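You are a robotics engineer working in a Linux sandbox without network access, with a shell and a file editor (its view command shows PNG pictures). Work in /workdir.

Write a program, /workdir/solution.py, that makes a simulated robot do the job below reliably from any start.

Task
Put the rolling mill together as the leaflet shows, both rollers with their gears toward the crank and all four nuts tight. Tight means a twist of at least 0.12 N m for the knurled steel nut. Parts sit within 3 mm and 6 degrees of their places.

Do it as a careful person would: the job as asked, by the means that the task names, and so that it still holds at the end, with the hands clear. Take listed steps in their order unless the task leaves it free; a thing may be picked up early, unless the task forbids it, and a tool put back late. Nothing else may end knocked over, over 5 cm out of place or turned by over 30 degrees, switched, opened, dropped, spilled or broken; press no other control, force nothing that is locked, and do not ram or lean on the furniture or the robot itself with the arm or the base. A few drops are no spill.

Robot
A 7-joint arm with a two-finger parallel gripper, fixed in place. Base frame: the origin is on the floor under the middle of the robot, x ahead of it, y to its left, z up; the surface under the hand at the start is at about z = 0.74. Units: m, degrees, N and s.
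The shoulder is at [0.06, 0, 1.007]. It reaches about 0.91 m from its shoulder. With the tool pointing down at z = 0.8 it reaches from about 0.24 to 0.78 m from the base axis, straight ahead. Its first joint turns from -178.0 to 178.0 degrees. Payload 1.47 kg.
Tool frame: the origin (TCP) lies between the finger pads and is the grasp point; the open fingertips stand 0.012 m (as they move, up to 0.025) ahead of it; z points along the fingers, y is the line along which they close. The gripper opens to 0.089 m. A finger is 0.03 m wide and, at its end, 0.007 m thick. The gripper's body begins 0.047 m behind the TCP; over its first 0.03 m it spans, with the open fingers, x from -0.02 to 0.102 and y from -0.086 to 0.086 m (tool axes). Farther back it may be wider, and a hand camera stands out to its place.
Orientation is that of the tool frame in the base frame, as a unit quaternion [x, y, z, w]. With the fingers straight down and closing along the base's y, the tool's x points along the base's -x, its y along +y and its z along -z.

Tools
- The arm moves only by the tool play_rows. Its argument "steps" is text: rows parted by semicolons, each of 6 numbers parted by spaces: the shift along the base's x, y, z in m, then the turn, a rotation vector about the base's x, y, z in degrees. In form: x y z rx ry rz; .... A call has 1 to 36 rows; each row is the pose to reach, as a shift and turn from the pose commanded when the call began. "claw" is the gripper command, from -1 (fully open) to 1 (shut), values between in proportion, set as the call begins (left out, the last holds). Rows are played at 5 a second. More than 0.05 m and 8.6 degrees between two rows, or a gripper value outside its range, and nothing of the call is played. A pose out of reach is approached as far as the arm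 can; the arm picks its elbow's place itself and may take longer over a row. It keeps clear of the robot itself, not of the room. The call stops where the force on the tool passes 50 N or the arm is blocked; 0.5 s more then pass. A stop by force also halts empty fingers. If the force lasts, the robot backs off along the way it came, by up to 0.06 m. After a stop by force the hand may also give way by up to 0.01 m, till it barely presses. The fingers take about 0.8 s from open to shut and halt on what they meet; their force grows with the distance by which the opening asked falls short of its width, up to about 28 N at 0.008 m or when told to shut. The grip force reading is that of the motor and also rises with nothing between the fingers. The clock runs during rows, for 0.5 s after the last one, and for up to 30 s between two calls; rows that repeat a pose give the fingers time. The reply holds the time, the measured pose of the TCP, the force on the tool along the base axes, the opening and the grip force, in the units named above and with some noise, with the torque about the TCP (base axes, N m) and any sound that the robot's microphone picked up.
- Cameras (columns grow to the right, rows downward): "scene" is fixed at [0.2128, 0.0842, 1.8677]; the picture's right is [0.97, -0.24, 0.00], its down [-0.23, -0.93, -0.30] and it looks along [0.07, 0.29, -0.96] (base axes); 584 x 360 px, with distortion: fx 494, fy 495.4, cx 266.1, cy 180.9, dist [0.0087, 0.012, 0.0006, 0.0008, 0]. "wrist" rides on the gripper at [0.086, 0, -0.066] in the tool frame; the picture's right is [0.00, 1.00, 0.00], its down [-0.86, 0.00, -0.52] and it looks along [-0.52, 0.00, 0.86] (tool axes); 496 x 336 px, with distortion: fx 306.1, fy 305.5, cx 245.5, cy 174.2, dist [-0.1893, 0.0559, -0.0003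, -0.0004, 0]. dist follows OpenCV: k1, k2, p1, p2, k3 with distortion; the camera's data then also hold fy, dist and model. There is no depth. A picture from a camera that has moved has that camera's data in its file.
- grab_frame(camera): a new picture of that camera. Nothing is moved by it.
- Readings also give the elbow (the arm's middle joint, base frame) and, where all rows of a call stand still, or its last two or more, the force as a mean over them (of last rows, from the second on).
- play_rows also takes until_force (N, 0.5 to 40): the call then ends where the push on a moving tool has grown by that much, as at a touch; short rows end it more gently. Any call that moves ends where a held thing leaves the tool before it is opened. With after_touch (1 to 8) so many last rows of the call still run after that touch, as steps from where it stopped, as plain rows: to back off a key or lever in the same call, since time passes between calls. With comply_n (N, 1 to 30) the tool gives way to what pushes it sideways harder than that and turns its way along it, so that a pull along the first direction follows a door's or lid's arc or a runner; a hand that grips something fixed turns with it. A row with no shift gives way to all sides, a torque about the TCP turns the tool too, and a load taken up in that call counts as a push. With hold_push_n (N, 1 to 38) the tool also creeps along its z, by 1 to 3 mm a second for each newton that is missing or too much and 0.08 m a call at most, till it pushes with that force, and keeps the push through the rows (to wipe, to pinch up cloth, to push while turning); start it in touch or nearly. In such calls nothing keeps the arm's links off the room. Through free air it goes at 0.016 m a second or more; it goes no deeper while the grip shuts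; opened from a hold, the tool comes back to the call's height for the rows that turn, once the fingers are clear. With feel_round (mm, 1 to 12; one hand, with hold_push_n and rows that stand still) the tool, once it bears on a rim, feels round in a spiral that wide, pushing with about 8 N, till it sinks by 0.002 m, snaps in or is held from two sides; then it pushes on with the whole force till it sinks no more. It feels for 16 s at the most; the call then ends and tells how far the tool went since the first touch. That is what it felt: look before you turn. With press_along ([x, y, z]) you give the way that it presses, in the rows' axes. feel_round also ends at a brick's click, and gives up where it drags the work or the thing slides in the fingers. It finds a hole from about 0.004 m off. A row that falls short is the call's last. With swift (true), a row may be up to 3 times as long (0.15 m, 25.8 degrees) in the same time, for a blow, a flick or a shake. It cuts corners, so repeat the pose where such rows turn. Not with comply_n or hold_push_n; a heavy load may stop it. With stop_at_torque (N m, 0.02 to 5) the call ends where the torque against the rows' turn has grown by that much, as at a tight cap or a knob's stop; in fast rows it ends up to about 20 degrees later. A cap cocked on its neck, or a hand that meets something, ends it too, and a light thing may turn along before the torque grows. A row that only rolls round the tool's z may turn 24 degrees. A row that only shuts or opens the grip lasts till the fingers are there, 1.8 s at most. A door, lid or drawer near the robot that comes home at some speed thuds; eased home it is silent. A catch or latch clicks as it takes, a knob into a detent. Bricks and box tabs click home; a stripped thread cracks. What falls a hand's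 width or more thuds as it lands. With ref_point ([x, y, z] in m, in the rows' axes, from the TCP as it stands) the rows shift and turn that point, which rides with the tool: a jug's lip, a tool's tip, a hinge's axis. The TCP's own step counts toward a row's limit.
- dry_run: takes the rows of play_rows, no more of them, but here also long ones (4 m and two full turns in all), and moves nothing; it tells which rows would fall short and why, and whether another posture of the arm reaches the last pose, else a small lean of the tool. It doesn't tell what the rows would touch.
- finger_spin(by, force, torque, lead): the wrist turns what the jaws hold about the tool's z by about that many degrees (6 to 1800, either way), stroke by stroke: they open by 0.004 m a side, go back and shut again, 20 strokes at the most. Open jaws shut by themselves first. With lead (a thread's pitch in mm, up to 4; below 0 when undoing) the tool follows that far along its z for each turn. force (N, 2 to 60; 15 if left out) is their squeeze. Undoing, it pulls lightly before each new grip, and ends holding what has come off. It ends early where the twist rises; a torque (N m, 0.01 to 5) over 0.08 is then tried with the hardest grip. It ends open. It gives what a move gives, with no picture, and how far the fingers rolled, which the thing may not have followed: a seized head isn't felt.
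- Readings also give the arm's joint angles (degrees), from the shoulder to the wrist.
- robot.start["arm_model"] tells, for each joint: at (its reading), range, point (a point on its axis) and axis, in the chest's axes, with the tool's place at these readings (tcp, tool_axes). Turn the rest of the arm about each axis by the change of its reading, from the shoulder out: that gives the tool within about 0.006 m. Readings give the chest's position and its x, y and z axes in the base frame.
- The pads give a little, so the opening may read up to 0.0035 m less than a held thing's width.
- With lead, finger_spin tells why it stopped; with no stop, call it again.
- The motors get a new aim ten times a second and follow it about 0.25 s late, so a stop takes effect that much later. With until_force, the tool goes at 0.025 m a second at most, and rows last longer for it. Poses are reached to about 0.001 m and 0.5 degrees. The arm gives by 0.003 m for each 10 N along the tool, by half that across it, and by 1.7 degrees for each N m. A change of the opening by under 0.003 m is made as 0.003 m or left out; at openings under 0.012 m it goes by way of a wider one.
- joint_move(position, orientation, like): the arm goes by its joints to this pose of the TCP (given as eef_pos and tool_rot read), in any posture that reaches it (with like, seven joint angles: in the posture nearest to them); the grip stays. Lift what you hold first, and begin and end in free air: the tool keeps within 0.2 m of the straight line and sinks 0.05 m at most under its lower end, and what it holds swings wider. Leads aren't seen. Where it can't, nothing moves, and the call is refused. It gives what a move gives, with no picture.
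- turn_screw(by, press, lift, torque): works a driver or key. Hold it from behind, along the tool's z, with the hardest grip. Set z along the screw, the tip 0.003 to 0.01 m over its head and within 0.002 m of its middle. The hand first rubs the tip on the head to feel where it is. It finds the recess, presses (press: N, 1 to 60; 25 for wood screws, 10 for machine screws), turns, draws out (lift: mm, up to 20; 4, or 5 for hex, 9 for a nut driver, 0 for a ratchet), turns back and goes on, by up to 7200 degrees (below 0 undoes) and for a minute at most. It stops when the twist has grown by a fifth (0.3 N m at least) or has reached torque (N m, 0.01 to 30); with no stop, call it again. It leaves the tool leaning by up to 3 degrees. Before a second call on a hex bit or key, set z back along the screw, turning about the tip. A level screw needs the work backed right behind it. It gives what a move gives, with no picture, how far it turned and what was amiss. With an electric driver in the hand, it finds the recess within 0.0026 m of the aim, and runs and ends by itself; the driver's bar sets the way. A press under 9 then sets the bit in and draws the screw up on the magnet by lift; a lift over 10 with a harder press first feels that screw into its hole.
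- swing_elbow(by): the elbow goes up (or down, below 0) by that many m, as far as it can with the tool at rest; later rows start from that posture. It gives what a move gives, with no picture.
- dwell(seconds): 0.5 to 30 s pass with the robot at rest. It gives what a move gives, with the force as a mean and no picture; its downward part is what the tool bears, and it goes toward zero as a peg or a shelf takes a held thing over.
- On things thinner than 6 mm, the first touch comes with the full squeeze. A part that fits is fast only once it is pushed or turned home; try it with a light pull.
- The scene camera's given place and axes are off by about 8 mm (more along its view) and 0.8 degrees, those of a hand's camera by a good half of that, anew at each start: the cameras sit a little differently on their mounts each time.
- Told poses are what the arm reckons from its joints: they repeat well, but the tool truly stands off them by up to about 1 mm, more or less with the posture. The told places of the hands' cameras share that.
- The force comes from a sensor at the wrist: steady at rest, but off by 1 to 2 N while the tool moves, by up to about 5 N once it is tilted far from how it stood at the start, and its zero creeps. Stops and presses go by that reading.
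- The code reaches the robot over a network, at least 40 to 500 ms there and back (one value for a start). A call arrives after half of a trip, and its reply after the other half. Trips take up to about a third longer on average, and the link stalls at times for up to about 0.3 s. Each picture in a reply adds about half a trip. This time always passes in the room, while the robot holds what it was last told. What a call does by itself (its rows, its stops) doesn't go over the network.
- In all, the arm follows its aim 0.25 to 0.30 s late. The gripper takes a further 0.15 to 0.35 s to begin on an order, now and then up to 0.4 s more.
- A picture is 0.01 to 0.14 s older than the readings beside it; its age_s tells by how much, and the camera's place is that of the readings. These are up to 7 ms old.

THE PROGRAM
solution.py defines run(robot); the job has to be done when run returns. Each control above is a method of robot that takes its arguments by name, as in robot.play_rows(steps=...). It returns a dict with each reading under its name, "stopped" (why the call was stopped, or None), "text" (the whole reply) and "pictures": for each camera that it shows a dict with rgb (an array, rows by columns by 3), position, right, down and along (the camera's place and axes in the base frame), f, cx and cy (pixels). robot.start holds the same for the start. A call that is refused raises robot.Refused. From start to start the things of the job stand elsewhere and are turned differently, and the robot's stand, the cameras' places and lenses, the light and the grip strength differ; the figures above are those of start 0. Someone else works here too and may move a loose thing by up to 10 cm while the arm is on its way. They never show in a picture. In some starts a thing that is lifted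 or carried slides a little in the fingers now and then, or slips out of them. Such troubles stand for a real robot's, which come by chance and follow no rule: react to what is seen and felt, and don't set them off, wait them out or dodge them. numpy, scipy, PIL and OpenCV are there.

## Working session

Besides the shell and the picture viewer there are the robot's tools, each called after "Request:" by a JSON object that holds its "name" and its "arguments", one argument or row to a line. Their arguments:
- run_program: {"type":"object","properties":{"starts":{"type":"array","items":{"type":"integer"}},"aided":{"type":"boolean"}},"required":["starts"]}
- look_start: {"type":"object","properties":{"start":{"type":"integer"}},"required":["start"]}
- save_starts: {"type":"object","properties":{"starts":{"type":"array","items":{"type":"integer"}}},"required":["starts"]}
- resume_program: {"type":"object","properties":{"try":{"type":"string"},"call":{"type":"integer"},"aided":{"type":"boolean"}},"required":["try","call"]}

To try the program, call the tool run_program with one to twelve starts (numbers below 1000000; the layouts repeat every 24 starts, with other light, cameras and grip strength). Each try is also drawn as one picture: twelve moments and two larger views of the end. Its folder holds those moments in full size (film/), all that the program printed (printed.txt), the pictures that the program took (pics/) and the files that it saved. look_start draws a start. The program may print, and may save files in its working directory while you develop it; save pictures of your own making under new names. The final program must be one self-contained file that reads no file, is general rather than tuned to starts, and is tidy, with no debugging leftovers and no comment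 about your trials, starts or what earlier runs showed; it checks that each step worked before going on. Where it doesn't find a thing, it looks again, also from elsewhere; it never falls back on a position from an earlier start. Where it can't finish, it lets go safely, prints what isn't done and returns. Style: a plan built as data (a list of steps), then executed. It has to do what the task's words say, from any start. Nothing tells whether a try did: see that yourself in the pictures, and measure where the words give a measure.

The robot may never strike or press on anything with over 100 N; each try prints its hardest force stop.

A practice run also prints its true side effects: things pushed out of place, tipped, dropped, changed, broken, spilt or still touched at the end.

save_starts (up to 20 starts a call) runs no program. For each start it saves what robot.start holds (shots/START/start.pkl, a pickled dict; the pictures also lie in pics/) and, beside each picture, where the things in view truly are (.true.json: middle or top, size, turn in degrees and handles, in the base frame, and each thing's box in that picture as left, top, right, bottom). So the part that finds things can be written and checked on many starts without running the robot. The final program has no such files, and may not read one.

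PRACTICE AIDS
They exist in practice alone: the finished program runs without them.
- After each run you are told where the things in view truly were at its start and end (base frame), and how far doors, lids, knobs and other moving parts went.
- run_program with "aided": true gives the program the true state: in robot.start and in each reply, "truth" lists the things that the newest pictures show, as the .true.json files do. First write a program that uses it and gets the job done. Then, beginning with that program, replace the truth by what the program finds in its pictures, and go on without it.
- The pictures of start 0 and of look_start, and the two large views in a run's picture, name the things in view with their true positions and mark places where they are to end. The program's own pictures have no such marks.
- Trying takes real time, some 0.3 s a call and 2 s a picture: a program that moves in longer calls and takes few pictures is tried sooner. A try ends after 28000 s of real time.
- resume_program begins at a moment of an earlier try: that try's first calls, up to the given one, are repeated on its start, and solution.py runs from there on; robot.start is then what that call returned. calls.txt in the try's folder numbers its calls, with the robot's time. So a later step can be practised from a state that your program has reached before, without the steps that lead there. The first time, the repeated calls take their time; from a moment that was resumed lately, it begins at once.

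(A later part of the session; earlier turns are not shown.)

```bash
cd /workdir && ls && wc -l src/* && diff -r src src_v8 | head -400
```

```text
build.py
cal.pkl
cal1.pkl
cal2.pkl
col.pkl
dev.py
dv.py
e1.py
e2.py
e3.py
e4.py
edit.py
exp1.py
kin.py
lib0.py
lint.py
m1.pkl
m1.py
m2.pkl
m2.py
m3.py
m4.py
m4_00.pkl
m4_10.pkl
m4_11.pkl
m5.py
m6.py
m7.py
m8.py
mont.py
p1.py
p2.py
parts.pkl
pics
runs
shape.py
shots
sl.py
sm.py
solution.py
src
src_v1
src_v2
src_v3
src_v4
src_v5
src_v6
src_v7
src_v8
start0
t1.py
t10.py
t11.py
t12.py
t13.py
t14.py
t15.py
t16.py
t17.py
t18.py
t19.py
t2.py
t20.py
t21.py
t22.py
t23.py
t24.py
t25.py
t26.py
t27.py
t28.py
t29.py
t3.py
t30.py
t31.py
t32.py
t33.py
t34.py
t35.py
t36.py
t37.py
t38.py
t39.py
t4.py
t40.py
t41.py
t42.py
t43.py
t44.py
t45.py
t46.py
t47.py
t48.py
t49.py
t5.py
t50.py
t6.py
t7.py
t8.py
t9.py
tools.py
v
vis.py
   69 src/devtools.py
  223 src/s1_geometry.py
  152 src/s2_models.py
  286 src/s3_vision.py
  175 src/s4_bench.py
  128 src/s5_arm.py
  205 src/s6_grasp.py
  137 src/s7_scout.py
  405 src/s8_fitter.py
   45 src/s9_plan.py
 1825 total
diff -r src/s1_geometry.py src_v8/s1_geometry.py
29,33d28
< def pose_from(metres, axes):
<     """A pose from a position and three axes as the robot tells them."""
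<     return pose_of(1000 * np.array(metres), Rotation.from_matrix(np.array(axes).T).as_matrix())
< 
< 
52d46
<     """Points given in the frame of a pose, as its parent sees them."""
75,76c69
<         path += [pose_of(start[:3, 3] + way * t, (turn(swing, t) @ start)[:3, :3])
<                  for t in np.arange(1, count + 1) / count]
---
>         path += [pose_of(start[:3, 3] + way * t, (turn(swing, t) @ start)[:3, :3]) for t in np.arange(1, count + 1) / count]
110d102
<         """For each point, whether the solid stands between it and the eye."""
120d111
<         """How far the points lie outside the solid; below zero inside it."""
222d212
<     """The corners of a shape, which is a list of solids. A shape together with its pose is called a thing."""
diff -r src/s2_models.py src_v8/s2_models.py
9,10c9
< MILL_BASE = [Box((-65.7, 91), (-47.8, 61), (0, BASE_TOP), crisp=0.05),
<              Box((0.5, 23.5), (-83.5, 96), (0, 7.7), crisp=0.3),
---
> MILL_BASE = [Box((-65.7, 91), (-47.8, 61), (0, BASE_TOP), crisp=0.05), Box((0.5, 23.5), (-83.5, 96), (0, 7.7), crisp=0.3),
12,18c11,14
< CRANK = [Rod((90, 42, 54), (106, 42, 54), 8, crisp=0), Rod((100, 42, 54), (105, 108, 102), 6, crisp=0),
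<          Rod((100, 109, 103), (187, 109, 103), 12, crisp=0)]
< MILL = [*MILL_BASE, *CRANK,
<         *(peg(x, y, 3.8, BASE_TOP + 1, 115) for x, y in POSTS),
<         *(peg(x, y, 4, 115, POST_TOP - 2, crisp=0) for x, y in POSTS),
<         *(hole(x, y, 3.1, POST_TOP - 0.3) for x, y in POSTS),
<         *(peg(12, y, 4.5, 8, 10, crisp=0) for y in (-74, 86))]
---
> MILL = MILL_BASE + [Rod((90, 42, 54), (106, 42, 54), 8, crisp=0), Rod((100, 42, 54), (105, 108, 102), 6, crisp=0),
>                     Rod((100, 109, 103), (187, 109, 103), 12, crisp=0)]
> MILL += [peg(x, y, 3.8, BASE_TOP + 1, 115) for x, y in POSTS] + [peg(x, y, 4, 115, POST_TOP - 2, crisp=0) for x, y in POSTS]
> MILL += [hole(x, y, 3.1, POST_TOP - 0.3) for x, y in POSTS] + [peg(12, y, 4.5, 8, 10, crisp=0) for y in (-74, 86)]
49,51c45,46
<     `patches` holds its solids by colour. The first of its rests is the usual one; it gets into the
<     others by a fall. Let go in one of the `tipped` poses, it sinks into the usual rest. A part that
<     `slides` may be let go on its posts some way above its seat.
---
>     The first of its rests is the usual one; it gets into the others by a fall. Let go in one of
>     the `tipped` poses, it sinks into the usual rest.
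87,88c82
<     return [Grip(carry(turn(X, 15 * k), Y), width, (-3, 0, z), (3, 0, z), rough=True)
<             for k, width in enumerate(widths, 1)]
---
>     return [Grip(carry(turn(X, 15 * k), Y), width, (-3, 0, z), (3, 0, z), rough=True) for k, width in enumerate(widths, 1)]
94,129c88,109
< ROLLER = Kind(
<     'roller', symmetry=15, rests=[LYING],
<     patches={None: [peg(0, 0, 17.5, -33, 33, crisp=0.2)],
<              'steel': [peg(0, 0, 10, -32, 32, crisp=0), peg(0, 0, 7.8, -60, 58)],
<              'grey': [peg(0, 0, 17.8, 58, 70)]},
<     grips=[Grip(Y, 35, (0, 0, -25), (0, 0, 33)), Grip(Z, 66, (9, -6, 0), (17, 6, 0))])
< SPRING = Kind(
<     'spring', symmetry=15, rests=[UPRIGHT, LYING], slides=True,
<     patches={'red': [peg(0, 0, 7.25, 0.7, 19.3), hole(0, 0, 4.85, 19.3, crisp=1), hole(0, 0, 5, 0, crisp=0)]},
<     grips=[Grip(Y, 15, (0, 0, 0), (0, 0, 20)), Grip(Z, 20, (-5, -5, 10), (5, 5, 10)),
<            *slanting(10, (19, 23, 24, 24, 23))])
< BRIDGE = Kind(
<     'bridge', symmetry=180, rests=[UPRIGHT],
<     patches={'green': [Box((-34, 34), (-19, 19), (0, 12)), Box((34, 56), (-40, 40), (0, 12)),
<                        Box((-56, -34), (-40, 40), (0, 12)), *(hole(x, y, 4.6, 12) for x, y in POSTS),
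<                        *(peg(x, 0, 3.75, 12, 24, crisp=0.3) for x in (-45, 0, 45))]},
<     grips=[Grip(Y, 38, (-30, 0, 0), (30, 0, 12))])
< NUT = Kind(
<     'nut', symmetry=15, rests=[LYING, UPRIGHT, OVER], tipped=(turn(Y, 120),),
<     patches={'steel': [peg(0, 0, 7.5, 0, 10.8), peg(0, 0, 10.6, 10.8, NUT_LENGTH)]},
<     grips=[Grip(Y, 21, (0, 0, 10.5), (0, 0, NUT_LENGTH)), Grip(Z, NUT_LENGTH, (-5, -5, 12.75), (5, 5, 12.75)),
<            *slanting(14, (25, 29, 31, 31, 30))])
< SMALL_GEAR = Kind(
<     'small gear', symmetry=15, rests=[UPRIGHT, LYING, turn(Y, 118), OVER],
<     patches={'brass': [peg(0, 0, 17.5, 0, 8, crisp=0.5), peg(0, 0, 8.6, 8, 24), hole(0, 0, 4.4, 24)]},
<     grips=[Grip(Y, 17.2, (0, 0, 8), (0, 0, 24)), Grip(Y, 35, (0, 0, 0), (0, 0, 8))])
< LARGE_GEAR = Kind(
<     'large gear', symmetry=180, rests=[UPRIGHT, turn(X, 113)],
<     patches={'brass': [peg(0, 0, 26.8, 0, 8, crisp=0.5)],
<              None: [peg(0, 0, 7.6, 8, 51.5)],
<              'grey': [Rod((-33.5, 0, 44.5), (33.5, 0, 44.5), 4.2)]},
<     grips=[Grip(Y, 15.2, (0, 0, 9), (0, 0, 51)), Grip(X, 15.2, (0, 0, 9), (0, 0, 39)),
<            Grip(X, 67, (0, -4, 40), (0, 4, 49)),
<            *(Grip(carry(turn(Z, a), Y), 53, (0, 0, 0), (0, 0, 8)) for a in (-40, -20, 20, 40, 90))])
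< BARS = [TALL_BEARING, LOW_BEARING, CAP]
< KINDS = [ROLLER, BRIDGE, LARGE_GEAR, *BARS, SMALL_GEAR, SPRING, NUT]
---
> ROLLER = Kind('roller', {None: [peg(0, 0, 17.5, -33, 33, crisp=0.2)],
>                          'steel': [peg(0, 0, 10, -32, 32, crisp=0), peg(0, 0, 7.8, -60, 58)],
>                          'grey': [peg(0, 0, 17.8, 58, 70)]},
>               15, [Grip(Y, 35, (0, 0, -25), (0, 0, 33)), Grip(Z, 66, (9, -6, 0), (17, 6, 0))], [LYING])
> SPRING = Kind('spring', {'red': [peg(0, 0, 7.25, 0.7, 19.3), hole(0, 0, 4.85, 19.3, crisp=1), hole(0, 0, 5, 0, crisp=0)]},
>               15, [Grip(Y, 15, (0, 0, 0), (0, 0, 20)), Grip(Z, 20, (-5, -5, 10), (5, 5, 10))] + slanting(10, (19, 23, 24, 24, 23)),
>               [UPRIGHT, LYING], slides=True)
> BRIDGE = Kind('bridge', {'green': [Box((-34, 34), (-19, 19), (0, 12)), Box((34, 56), (-40, 40), (0, 12)),
>                                    Box((-56, -34), (-40, 40), (0, 12)), *(hole(x, y, 4.6, 12) for x, y in POSTS),
>                                    *(peg(x, 0, 3.75, 12, 24, crisp=0.3) for x in (-45, 0, 45))]},
>               180, [Grip(Y, 38, (-30, 0, 0), (30, 0, 12))], [UPRIGHT])
> NUT = Kind('nut', {'steel': [peg(0, 0, 7.5, 0, 10.8), peg(0, 0, 10.6, 10.8, 25.5)]},
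>            15, [Grip(Y, 21, (0, 0, 10.5), (0, 0, 25.5)), Grip(Z, 25.5, (-5, -5, 12.75), (5, 5, 12.75))]
>            + slanting(14, (25, 29, 31, 31, 30)),
>            [LYING, UPRIGHT, OVER], tipped=(turn(Y, 120),))
> SMALL_GEAR = Kind('small gear', {'brass': [peg(0, 0, 17.5, 0, 8, crisp=0.5), peg(0, 0, 8.6, 8, 24), hole(0, 0, 4.4, 24)]},
>                   15, [Grip(Y, 17.2, (0, 0, 8), (0, 0, 24)), Grip(Y, 35, (0, 0, 0), (0, 0, 8))], [UPRIGHT, LYING, turn(Y, 118), OVER])
> LARGE_GEAR = Kind('large gear', {'brass': [peg(0, 0, 26.8, 0, 8, crisp=0.5)], None: [peg(0, 0, 7.6, 8, 51.5)],
>                                  'grey': [Rod((-33.5, 0, 44.5), (33.5, 0, 44.5), 4.2)]},
>                   180, [Grip(Y, 15.2, (0, 0, 9), (0, 0, 51)), Grip(X, 15.2, (0, 0, 9), (0, 0, 39)), Grip(X, 67, (0, -4, 40), (0, 4, 49))]
>                   + [Grip(carry(turn(Z, a), Y), 53, (0, 0, 0), (0, 0, 8)) for a in (-40, -20, 20, 40, 90)], [UPRIGHT, turn(X, 113)])
> KINDS = [ROLLER, BRIDGE, LARGE_GEAR, TALL_BEARING, LOW_BEARING, CAP, SMALL_GEAR, SPRING, NUT]
149,151c129,130
< WRIST = [Box((-26, 32), (-52, 52), (-80, -46.5)), Box((-31, 35), (-52, 52), (-115, -80)),
<          Box((-38, 38), (-49, 49), (-150, -115)), Box((-56, -30), (-24, 24), (-121, -83)),
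<          Box((74, 108), (-13, 13), (-101, -66)), Rod((36, 0, -123), (84, 0, -93), 7),
---
> WRIST = [Box((-26, 32), (-52, 52), (-80, -46.5)), Box((-31, 35), (-52, 52), (-115, -80)), Box((-38, 38), (-49, 49), (-150, -115)),
>          Box((-56, -30), (-24, 24), (-121, -83)), Box((74, 108), (-13, 13), (-101, -66)), Rod((36, 0, -123), (84, 0, -93), 7),
diff -r src/s3_vision.py src_v8/s3_vision.py
6c6,7
<     return pose_from(picture['position'], [picture['right'], picture['down'], picture['along']])
---
>     axes = Rotation.from_matrix(np.array([picture['right'], picture['down'], picture['along']]).T)
>     return pose_of(1000 * np.array(picture['position']), axes.as_matrix())
64,65c65
<         rods = [solid for solid in shape
<                 if isinstance(solid, Rod) and solid.half[2] > 1 and abs((pose @ solid.frame)[2, 2]) < 0.7]
---
>         rods = [solid for solid in shape if isinstance(solid, Rod) and solid.half[2] > 1 and abs((pose @ solid.frame)[2, 2]) < 0.7]
258,259c258
<         within, around = ((seen * area).sum() / max((clear * area).sum(), 1) for area in (inside, rim))
<         scores.append(within - around)
---
>         scores.append((seen * inside).sum() / max((clear * inside).sum(), 1) - (seen * rim).sum() / max((clear * rim).sum(), 1))
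< truncated lines 290-299 >
...                  for colour, inside in insides.items())
diff -r src/s4_bench.py src_v8/s4_bench.py
10d9
<     """A part as it was seen: `score` tells how surely, `sharpness` how well placed the camera was."""
65,69c64,66
<             evidence = np.where(covered(view, self.fixtures), 0, view.colours['paper'] - 0.5)
<             votes += sample(evidence, view.pixels(grid, self.mill))
<         paper = np.uint8(votes > 0)
<         for operation, size in ((cv2.MORPH_OPEN, 2), (cv2.MORPH_CLOSE, 3), (cv2.MORPH_OPEN, 3)):
<             paper = cv2.morphologyEx(paper, operation, np.ones((size, size)))
---
>             votes += sample(np.where(covered(view, self.fixtures), 0, view.colours['paper'] - 0.5), view.pixels(grid, self.mill))
>         paper = cv2.morphologyEx(np.uint8(votes > 0), cv2.MORPH_OPEN, np.ones((2, 2)))
>         paper = cv2.morphologyEx(cv2.morphologyEx(paper, cv2.MORPH_CLOSE, np.ones((3, 3))), cv2.MORPH_OPEN, np.ones((3, 3)))
121c118
<             fits = [fit(view, *guess.thing, 'xy', (2, 1.5), colour=kind.colour, others=self.round_about(view, guess))
---
>             fits = [fit(view, kind.shape, guess.pose, 'xy', (2, 1.5), colour=kind.colour, others=self.round_about(view, guess))
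141,142c138
<                 _, share = fit(view, kind.shape, pose, 'xy', (2, 1.5), others=others, stiffness=20)
<                 rows.append((tint, share, shown.sum() + 1e-6))
---
>                 rows.append((tint, fit(view, kind.shape, pose, 'xy', (2, 1.5), others=others, stiffness=20)[1], shown.sum() + 1e-6))
diff -r src/s5_arm.py src_v8/s5_arm.py
21c21
<         self.tool = chest @ pose_from(model['tcp'], model['tool_axes'])
---
>         self.tool = chest @ pose_of(1000 * np.array(model['tcp']), Rotation.from_matrix(np.array(model['tool_axes']).T).as_matrix())
69,70c69
<         axes = Rotation.from_quat(reply['tool_rot']).as_matrix()
<         self.pose = self.aim = pose_of(1000 * np.array(reply['eef_pos']), axes)
---
>         self.pose = self.aim = pose_of(1000 * np.array(reply['eef_pos']), Rotation.from_quat(reply['tool_rot']).as_matrix())
123,124c122
<         axes = Rotation.from_matrix(mounts[:, :3, :3]).mean().as_matrix()
<         self.mount = pose_of(np.median(mounts[:, :3, 3], axis=0), axes)
---
>         self.mount = pose_of(np.median(mounts[:, :3, 3], axis=0), Rotation.from_matrix(mounts[:, :3, :3]).mean().as_matrix())
diff -r src/s6_grasp.py src_v8/s6_grasp.py
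41d40
<         """How much room a shape has, counted up to what is enough."""
59c58
<     """The sound grasps, wide and narrow, from that side of a grip, that far off its middle and that deep."""
---
>     """The sound grasps, with wide and with narrow jaws, from that side of a grip, that far off its middle and that deep."""
77,78c76
<     asides, depths = (0, -5, 5, -11, 11, -17, 17, -25, 25), (-8, -3, 0, 2, 4, 6, 9, 12)
<     ways = itertools.product(kind.grips, range(0, 360, 15), asides, depths)
---
>     ways = itertools.product(kind.grips, range(0, 360, 15), (0, -5, 5, -11, 11, -17, 17, -25, 25), (-8, -3, 0, 2, 4, 6, 9, 12))
130d127
<         """The stance for one of the part's like poses, if the hand has room there and a way out; or None."""
142,145c139,141
<         cost += 2 * sum(norm((tool - other)[:3, 3]) < 25 and norm(rotation_vector(tool @ inv(other))) < 10
<                         for other in self.shunned)
<         lowest = min(hull_of(grasp.hand, tool)[:, 2].min(), hull_of(self.kind.shape, part)[:, 2].min() + drop)
<         for rank, (via, hover) in enumerate(self.ways_out(tool, self.level + SAFE_HEIGHT - lowest)):
---
>         cost += 2 * sum(norm((tool - other)[:3, 3]) < 25 and norm(rotation_vector(tool @ inv(other))) < 10 for other in self.shunned)
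>         rise = self.level + SAFE_HEIGHT - min(hull_of(grasp.hand, tool)[:, 2].min(), hull_of(self.kind.shape, part)[:, 2].min() + drop)
>         for rank, (via, hover) in enumerate(self.ways_out(tool, rise)):
149,150c145
<                     cost += 3 * max(1 - min(room, least) / 4, 0) + min(rank, 1)
<                     return Stance(part, tool, via @ tool, hover @ tool, cost)
---
>                     return Stance(part, tool, via @ tool, hover @ tool, cost + 3 * max(1 - min(room, least) / 4, 0) + min(rank, 1))
170,171c165
<         room = min(*self.space.tree.query(forearm, distance_upper_bound=76)[0], forearm[-1, 2] - self.level)
<         return angles if room > 75 else None
---
>         return angles if min(*self.space.tree.query(forearm, distance_upper_bound=76)[0], forearm[-1, 2] - self.level) > 75 else None
179,180c173
<             withdrawn = grasp.tool @ inv(tool) @ step @ tool
<             if least < 0.8 or surface_of(self.kind).clearance(jaws(grasp.opening), withdrawn, 1) < 0.5:
---
>             if least < 0.8 or surface_of(self.kind).clearance(jaws(grasp.opening), grasp.tool @ inv(tool) @ step @ tool, 1) < 0.5:
201c194
< def cheapest(source, targets, grasps, limit):
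---
> def cheapest(source, targets, limit, grasps=None):
204c197
<              if (found := transfer(source, target, grasps, limit))]
---
>              if (found := transfer(source, target, grasps or grasps_of(source.kind), limit))]
diff -r src/s7_scout.py src_v8/s7_scout.py
5,8c5,6
< MILL_VIEWS = [(135, 260, 0), (90, 200, 0), (90, 260, 31), (30, 260, 0),
<               (-30, 260, 0), (-90, 260, 31), (-90, 200, 0), (-135, 260, 0)]
< BENCH_VIEWS = [(0, -130), (210, -130), (420, -130), (420, 110), (210, 110),
<                (0, 110), (-210, 110), (-420, 110), (-420, -130), (-210, -130)]
---
> MILL_VIEWS = [(135, 260, 0), (90, 200, 0), (90, 260, 31), (30, 260, 0), (-30, 260, 0), (-90, 260, 31), (-90, 200, 0), (-135, 260, 0)]
> BENCH_VIEWS = [(0, -130), (210, -130), (420, -130), (420, 110), (210, 110), (0, 110), (-210, 110), (-420, 110), (-420, -130), (-210, -130)]
30c28
<         self.bench, self.load, self.mill_views = None, None, []
---
>         self.bench, self.load = None, None
38,39c36,37
<         return np.array([min(space.clearance(*piece, 20) for piece in pieces),
<                          min(hull_of(*piece)[:, 2].min() for piece in pieces) - self.bench.level])
---
>         return (min(space.clearance(*piece, 20) for piece in pieces),
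>                 min(hull_of(*piece)[:, 2].min() for piece in pieces) - self.bench.level)
47,48c45
<         at_ends = [self.room(space, tool) for tool in (linkage.forward(start)[0], goal)]
<         needed = np.min([*at_ends, (20, SAFE_HEIGHT)], axis=0) - 3
---
>         needed = np.minimum(self.room(space, linkage.forward(start)[0]), self.room(space, goal)).clip(max=(20, SAFE_HEIGHT)) - 3
69c66
<             if self.arm.linkage.solve(tool) is not None and (self.room(space, tool) > (15, SAFE_HEIGHT - 3)).all():
---
>             if self.arm.linkage.solve(tool) is not None and (np.array(self.room(space, tool)) > (15, SAFE_HEIGHT - 3)).all():
83,84c80,81
<         stands = [(distance, tilt) for tilt in (0, 10) for distance in (220, 250, 290)]
<         views = [self.look_at(point, [(outward + yaw, *stand) for stand in stands]) for yaw in (-135, -45, 45, 135)]
---
>         views = [self.look_at(point, [(outward + yaw, distance, tilt) for tilt in (0, 10) for distance in (220, 250, 290)])
>                  for yaw in (-135, -45, 45, 135)]
107,108c104,105
<         mill, ahead = self.bench.mill, heading(self.bench.mill[:3, 1])
<         views = [self.look_at(carry(mill, np.array([10, 0, 200 - distance / 2])), [(ahead + yaw, distance, tilt)])
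---
>         mill = self.bench.mill
>         views = [self.look_at(carry(mill, np.array([10, 0, 200 - distance / 2])), [(heading(mill[:3, 1]) + yaw, distance, tilt)])
110,114c107,111
<         self.mill_views = views = [view for view in views if view]
<         (mill,), _ = calibrate(views, [(MILL_BASE, mill)], (30, 20, 12, 8), 'green')
<         (mill,), share = calibrate(views, [(MILL, mill)], (6, 4, 3, 2, 1.5))
<         self.bench, arm.correction = Bench(mill), inv(views[0].told) @ views[0].pose
<         log('mill', show(mill), 'share %.2f' % share, 'views', len(views), 'mount', show(arm.correction))  #DEV
---
>         self.views = [view for view in views if view]
>         (mill,), _ = calibrate(self.views, [(MILL_BASE, mill)], (30, 20, 12, 8), 'green')
>         (mill,), share = calibrate(self.views, [(MILL, mill)], (6, 4, 3, 2, 1.5))
>         self.bench, arm.correction = Bench(mill), inv(self.views[0].told) @ self.views[0].pose
>         log('mill', show(mill), 'share %.2f' % share, 'views', len(self.views), 'mount', show(arm.correction))  #DEV
119d115
<         """Views of the whole bench from above."""
130c126
<             for view in views + self.mill_views:
---
>             for view in views + self.views:
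133,134c129,130
<                 crisp = [part.thing for part in self.bench.loose if part.kind in (*BARS, BRIDGE)]
<                 poses, _ = calibrate(views + self.mill_views, [(MILL, self.bench.mill)] + crisp, (3, 2, 1.5, 1.5))
---
>                 crisp = [part.thing for part in self.bench.loose if part.kind in (TALL_BEARING, LOW_BEARING, CAP, BRIDGE)]
>                 poses, share = calibrate(views + self.views, [(MILL, self.bench.mill)] + crisp, (3, 2, 1.5, 1.5))
136c132
<         log('mill', show(self.bench.mill), 'views', len(views), 'mount', show(self.arm.correction))  #DEV
---
>         log('mill', show(self.bench.mill), 'share %.2f' % share, 'views', len(views), 'mount', show(self.arm.correction))  #DEV
diff -r src/s8_fitter.py src_v8/s8_fitter.py
36,37c36
<                 parts = [part for part in bench.loose
<                          if part.kind is kind and all(norm(part.middle - point) > 6 for point in tried)]
---
>                 parts = [part for part in bench.loose if part.kind is kind and all(norm(part.middle - point) > 6 for point in tried)]
52,53c51
<         grid = [(x, y, 0) for x in range(-330, 451, 15) for y in range(-185, 101, 15)]
<         spots = carry(self.bench.mill, np.array(grid))
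---
>         spots = carry(self.bench.mill, np.array(list(itertools.product(range(-330, 451, 15), range(-185, 101, 15), [0]))))
68c66
<         space, grasps = self.space(but=part), grasps_of(part.kind)
---
>         space = self.space(but=part)
73c71
<             if found := cheapest(source, frontier, grasps, FAIR_COST):
---
>             if found := cheapest(source, frontier, FAIR_COST):
76c74
<             onward = {stop: cheapest(stop, frontier, grasps, FAIR_COST) for stop in stops}
---
>             onward = {stop: cheapest(stop, frontier, FAIR_COST) for stop in stops}
79c77
<         found = cheapest(source, targets + frontier, grasps, 3 * FAIR_COST)
---
>         found = cheapest(source, targets + frontier, 3 * FAIR_COST)
84c82
<         space = self.space(part, slack)
---
>         space, grasps = self.space(part, slack), grasps_of(part.kind) + (odd_grasps(part.kind, self.chance) if odd else [])
87d84
<         grasps = grasps_of(part.kind) + (odd_grasps(part.kind, self.chance) if odd else [])
89c86
<         found = cheapest(source, [(0, stop) for stop in self.stops(part.kind, space)], grasps, 4 * FAIR_COST)
---
>         found = cheapest(source, [(0, stop) for stop in self.stops(part.kind, space)], 4 * FAIR_COST, grasps)
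106,109c103
<     """Takes parts from the table and fits them. Its load is a part with its pose in the tool's frame.
< 
<     It is `in_doubt` while a part may have been left on the mill without having been seen in its place.
<     """
---
>     """Takes parts from the table and fits them. Its load is a part with its pose in the tool's frame."""
149,151c143,152
<         self.load, self.grasp, self.held_width = self.as_gripped(view, kind, grasp, stance), grasp, arm.width
<         log(' gripped w %.1f' % arm.width, 'F', arm.force, 'in hand', show(self.load.pose @ grasp.tool)[:3], quiet=True)  #DEV
<         picture(view, 'grip', [(kind.shape, arm.pose @ self.load.pose)])  #DEV
---
>         pose = arm.pose @ shift(0, np.median(self.centres or 0), 0) @ inv(grasp.tool)
>         pose[2, 3] = stance.part[2, 3]
>         if kind in (TALL_BEARING, LOW_BEARING, CAP) and grasp.width < 30 and not grasp.rough:
>             pose, share = fit(view, kind.shape, pose, 'xy', (6, 4, 3, 2, 1.5), turn(Z, heading(arm.pose[:3, 1])), kind.colour, [view.hand])
>             self.centres.append((inv(arm.pose) @ pose @ grasp.tool)[1, 3])
>         elif not grasp.rough:
>             pose, share = fit(view, kind.shape, pose, 'y', (6, 4, 3, 2, 1.5), turn(Z, heading(arm.pose[:3, 1])), kind.colour, [view.hand])
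>         log(' gripped w %.1f' % arm.width, 'F', arm.force, 'in hand', show(inv(arm.pose) @ pose @ grasp.tool)[:3], 'share %.2f' % (0 if grasp.rough else share), quiet=True)  #DEV
>         picture(view, 'grip', [(kind.shape, pose)])  #DEV
>         self.load, self.grasp, self.held_width = Part(kind, inv(arm.pose) @ pose), grasp, arm.width
158,173d158
<     def as_gripped(self, view, kind, grasp, stance):
<         """The part that the jaws have just shut on, with its pose in the tool's frame.
< 
<         A bar shows best where the middle of the jaws lies; that is kept for the parts that follow.
<         """
<         tool = self.arm.pose
<         pose = tool @ shift(0, np.median(self.centres or 0), 0) @ inv(grasp.tool)
<         pose[2, 3] = stance.part[2, 3]
<         if not grasp.rough:
<             across_bar, axes = kind in BARS and grasp.width < 30, turn(Z, heading(tool[:3, 1]))
<             freedoms = 'xy' if across_bar else 'y'
<             pose, _ = fit(view, kind.shape, pose, freedoms, (6, 4, 3, 2, 1.5), axes, kind.colour, [view.hand])
<             if across_bar:
<                 self.centres.append((inv(tool) @ pose @ grasp.tool)[1, 3])
<         return Part(kind, inv(tool) @ pose)
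< 
211,212c196
<             axes = (turn(Z, wiggle) @ place)[:3, :3]
<             return pose_of(place[:3, 3] + offset + height * Z, axes) @ inv(self.load.pose)
---
>             return shift(offset + height * Z) @ pose_of(place[:3, 3]) @ turn(Z, wiggle) @ pose_of(axes=place[:3, :3]) @ inv(self.load.pose)
218,221c202
<             if 8 < height < entry - 16:
<                 depth, force, step = 4, 8, 4
<             else:
<                 depth, force, step = max(entry - 23, -2) if height > 8 else -2, 5, 1.5
---
>             depth, force, step = (4, 8, 4) if 8 < height < entry - 16 else (max(entry - 18 if height > 8 else 0, 3) - 5, 5, 1.5)
255d235
<         """Opens the jaws and takes the hand up, slowly at first."""
328c308
<         """The tool's pose right over a nut, found by how the closing jaws are pushed; None if there is no nut."""
---
>         """The tool's pose right over a nut, found by how the jaws are pushed as they close on it; None if there is none."""
diff -r src/s9_plan.py src_v8/s9_plan.py
8,9d7
< # Each step is its name, what does it, and the details: for a part, its kind, its place in the
< # mill's frame and the height at which it meets its guide.
```

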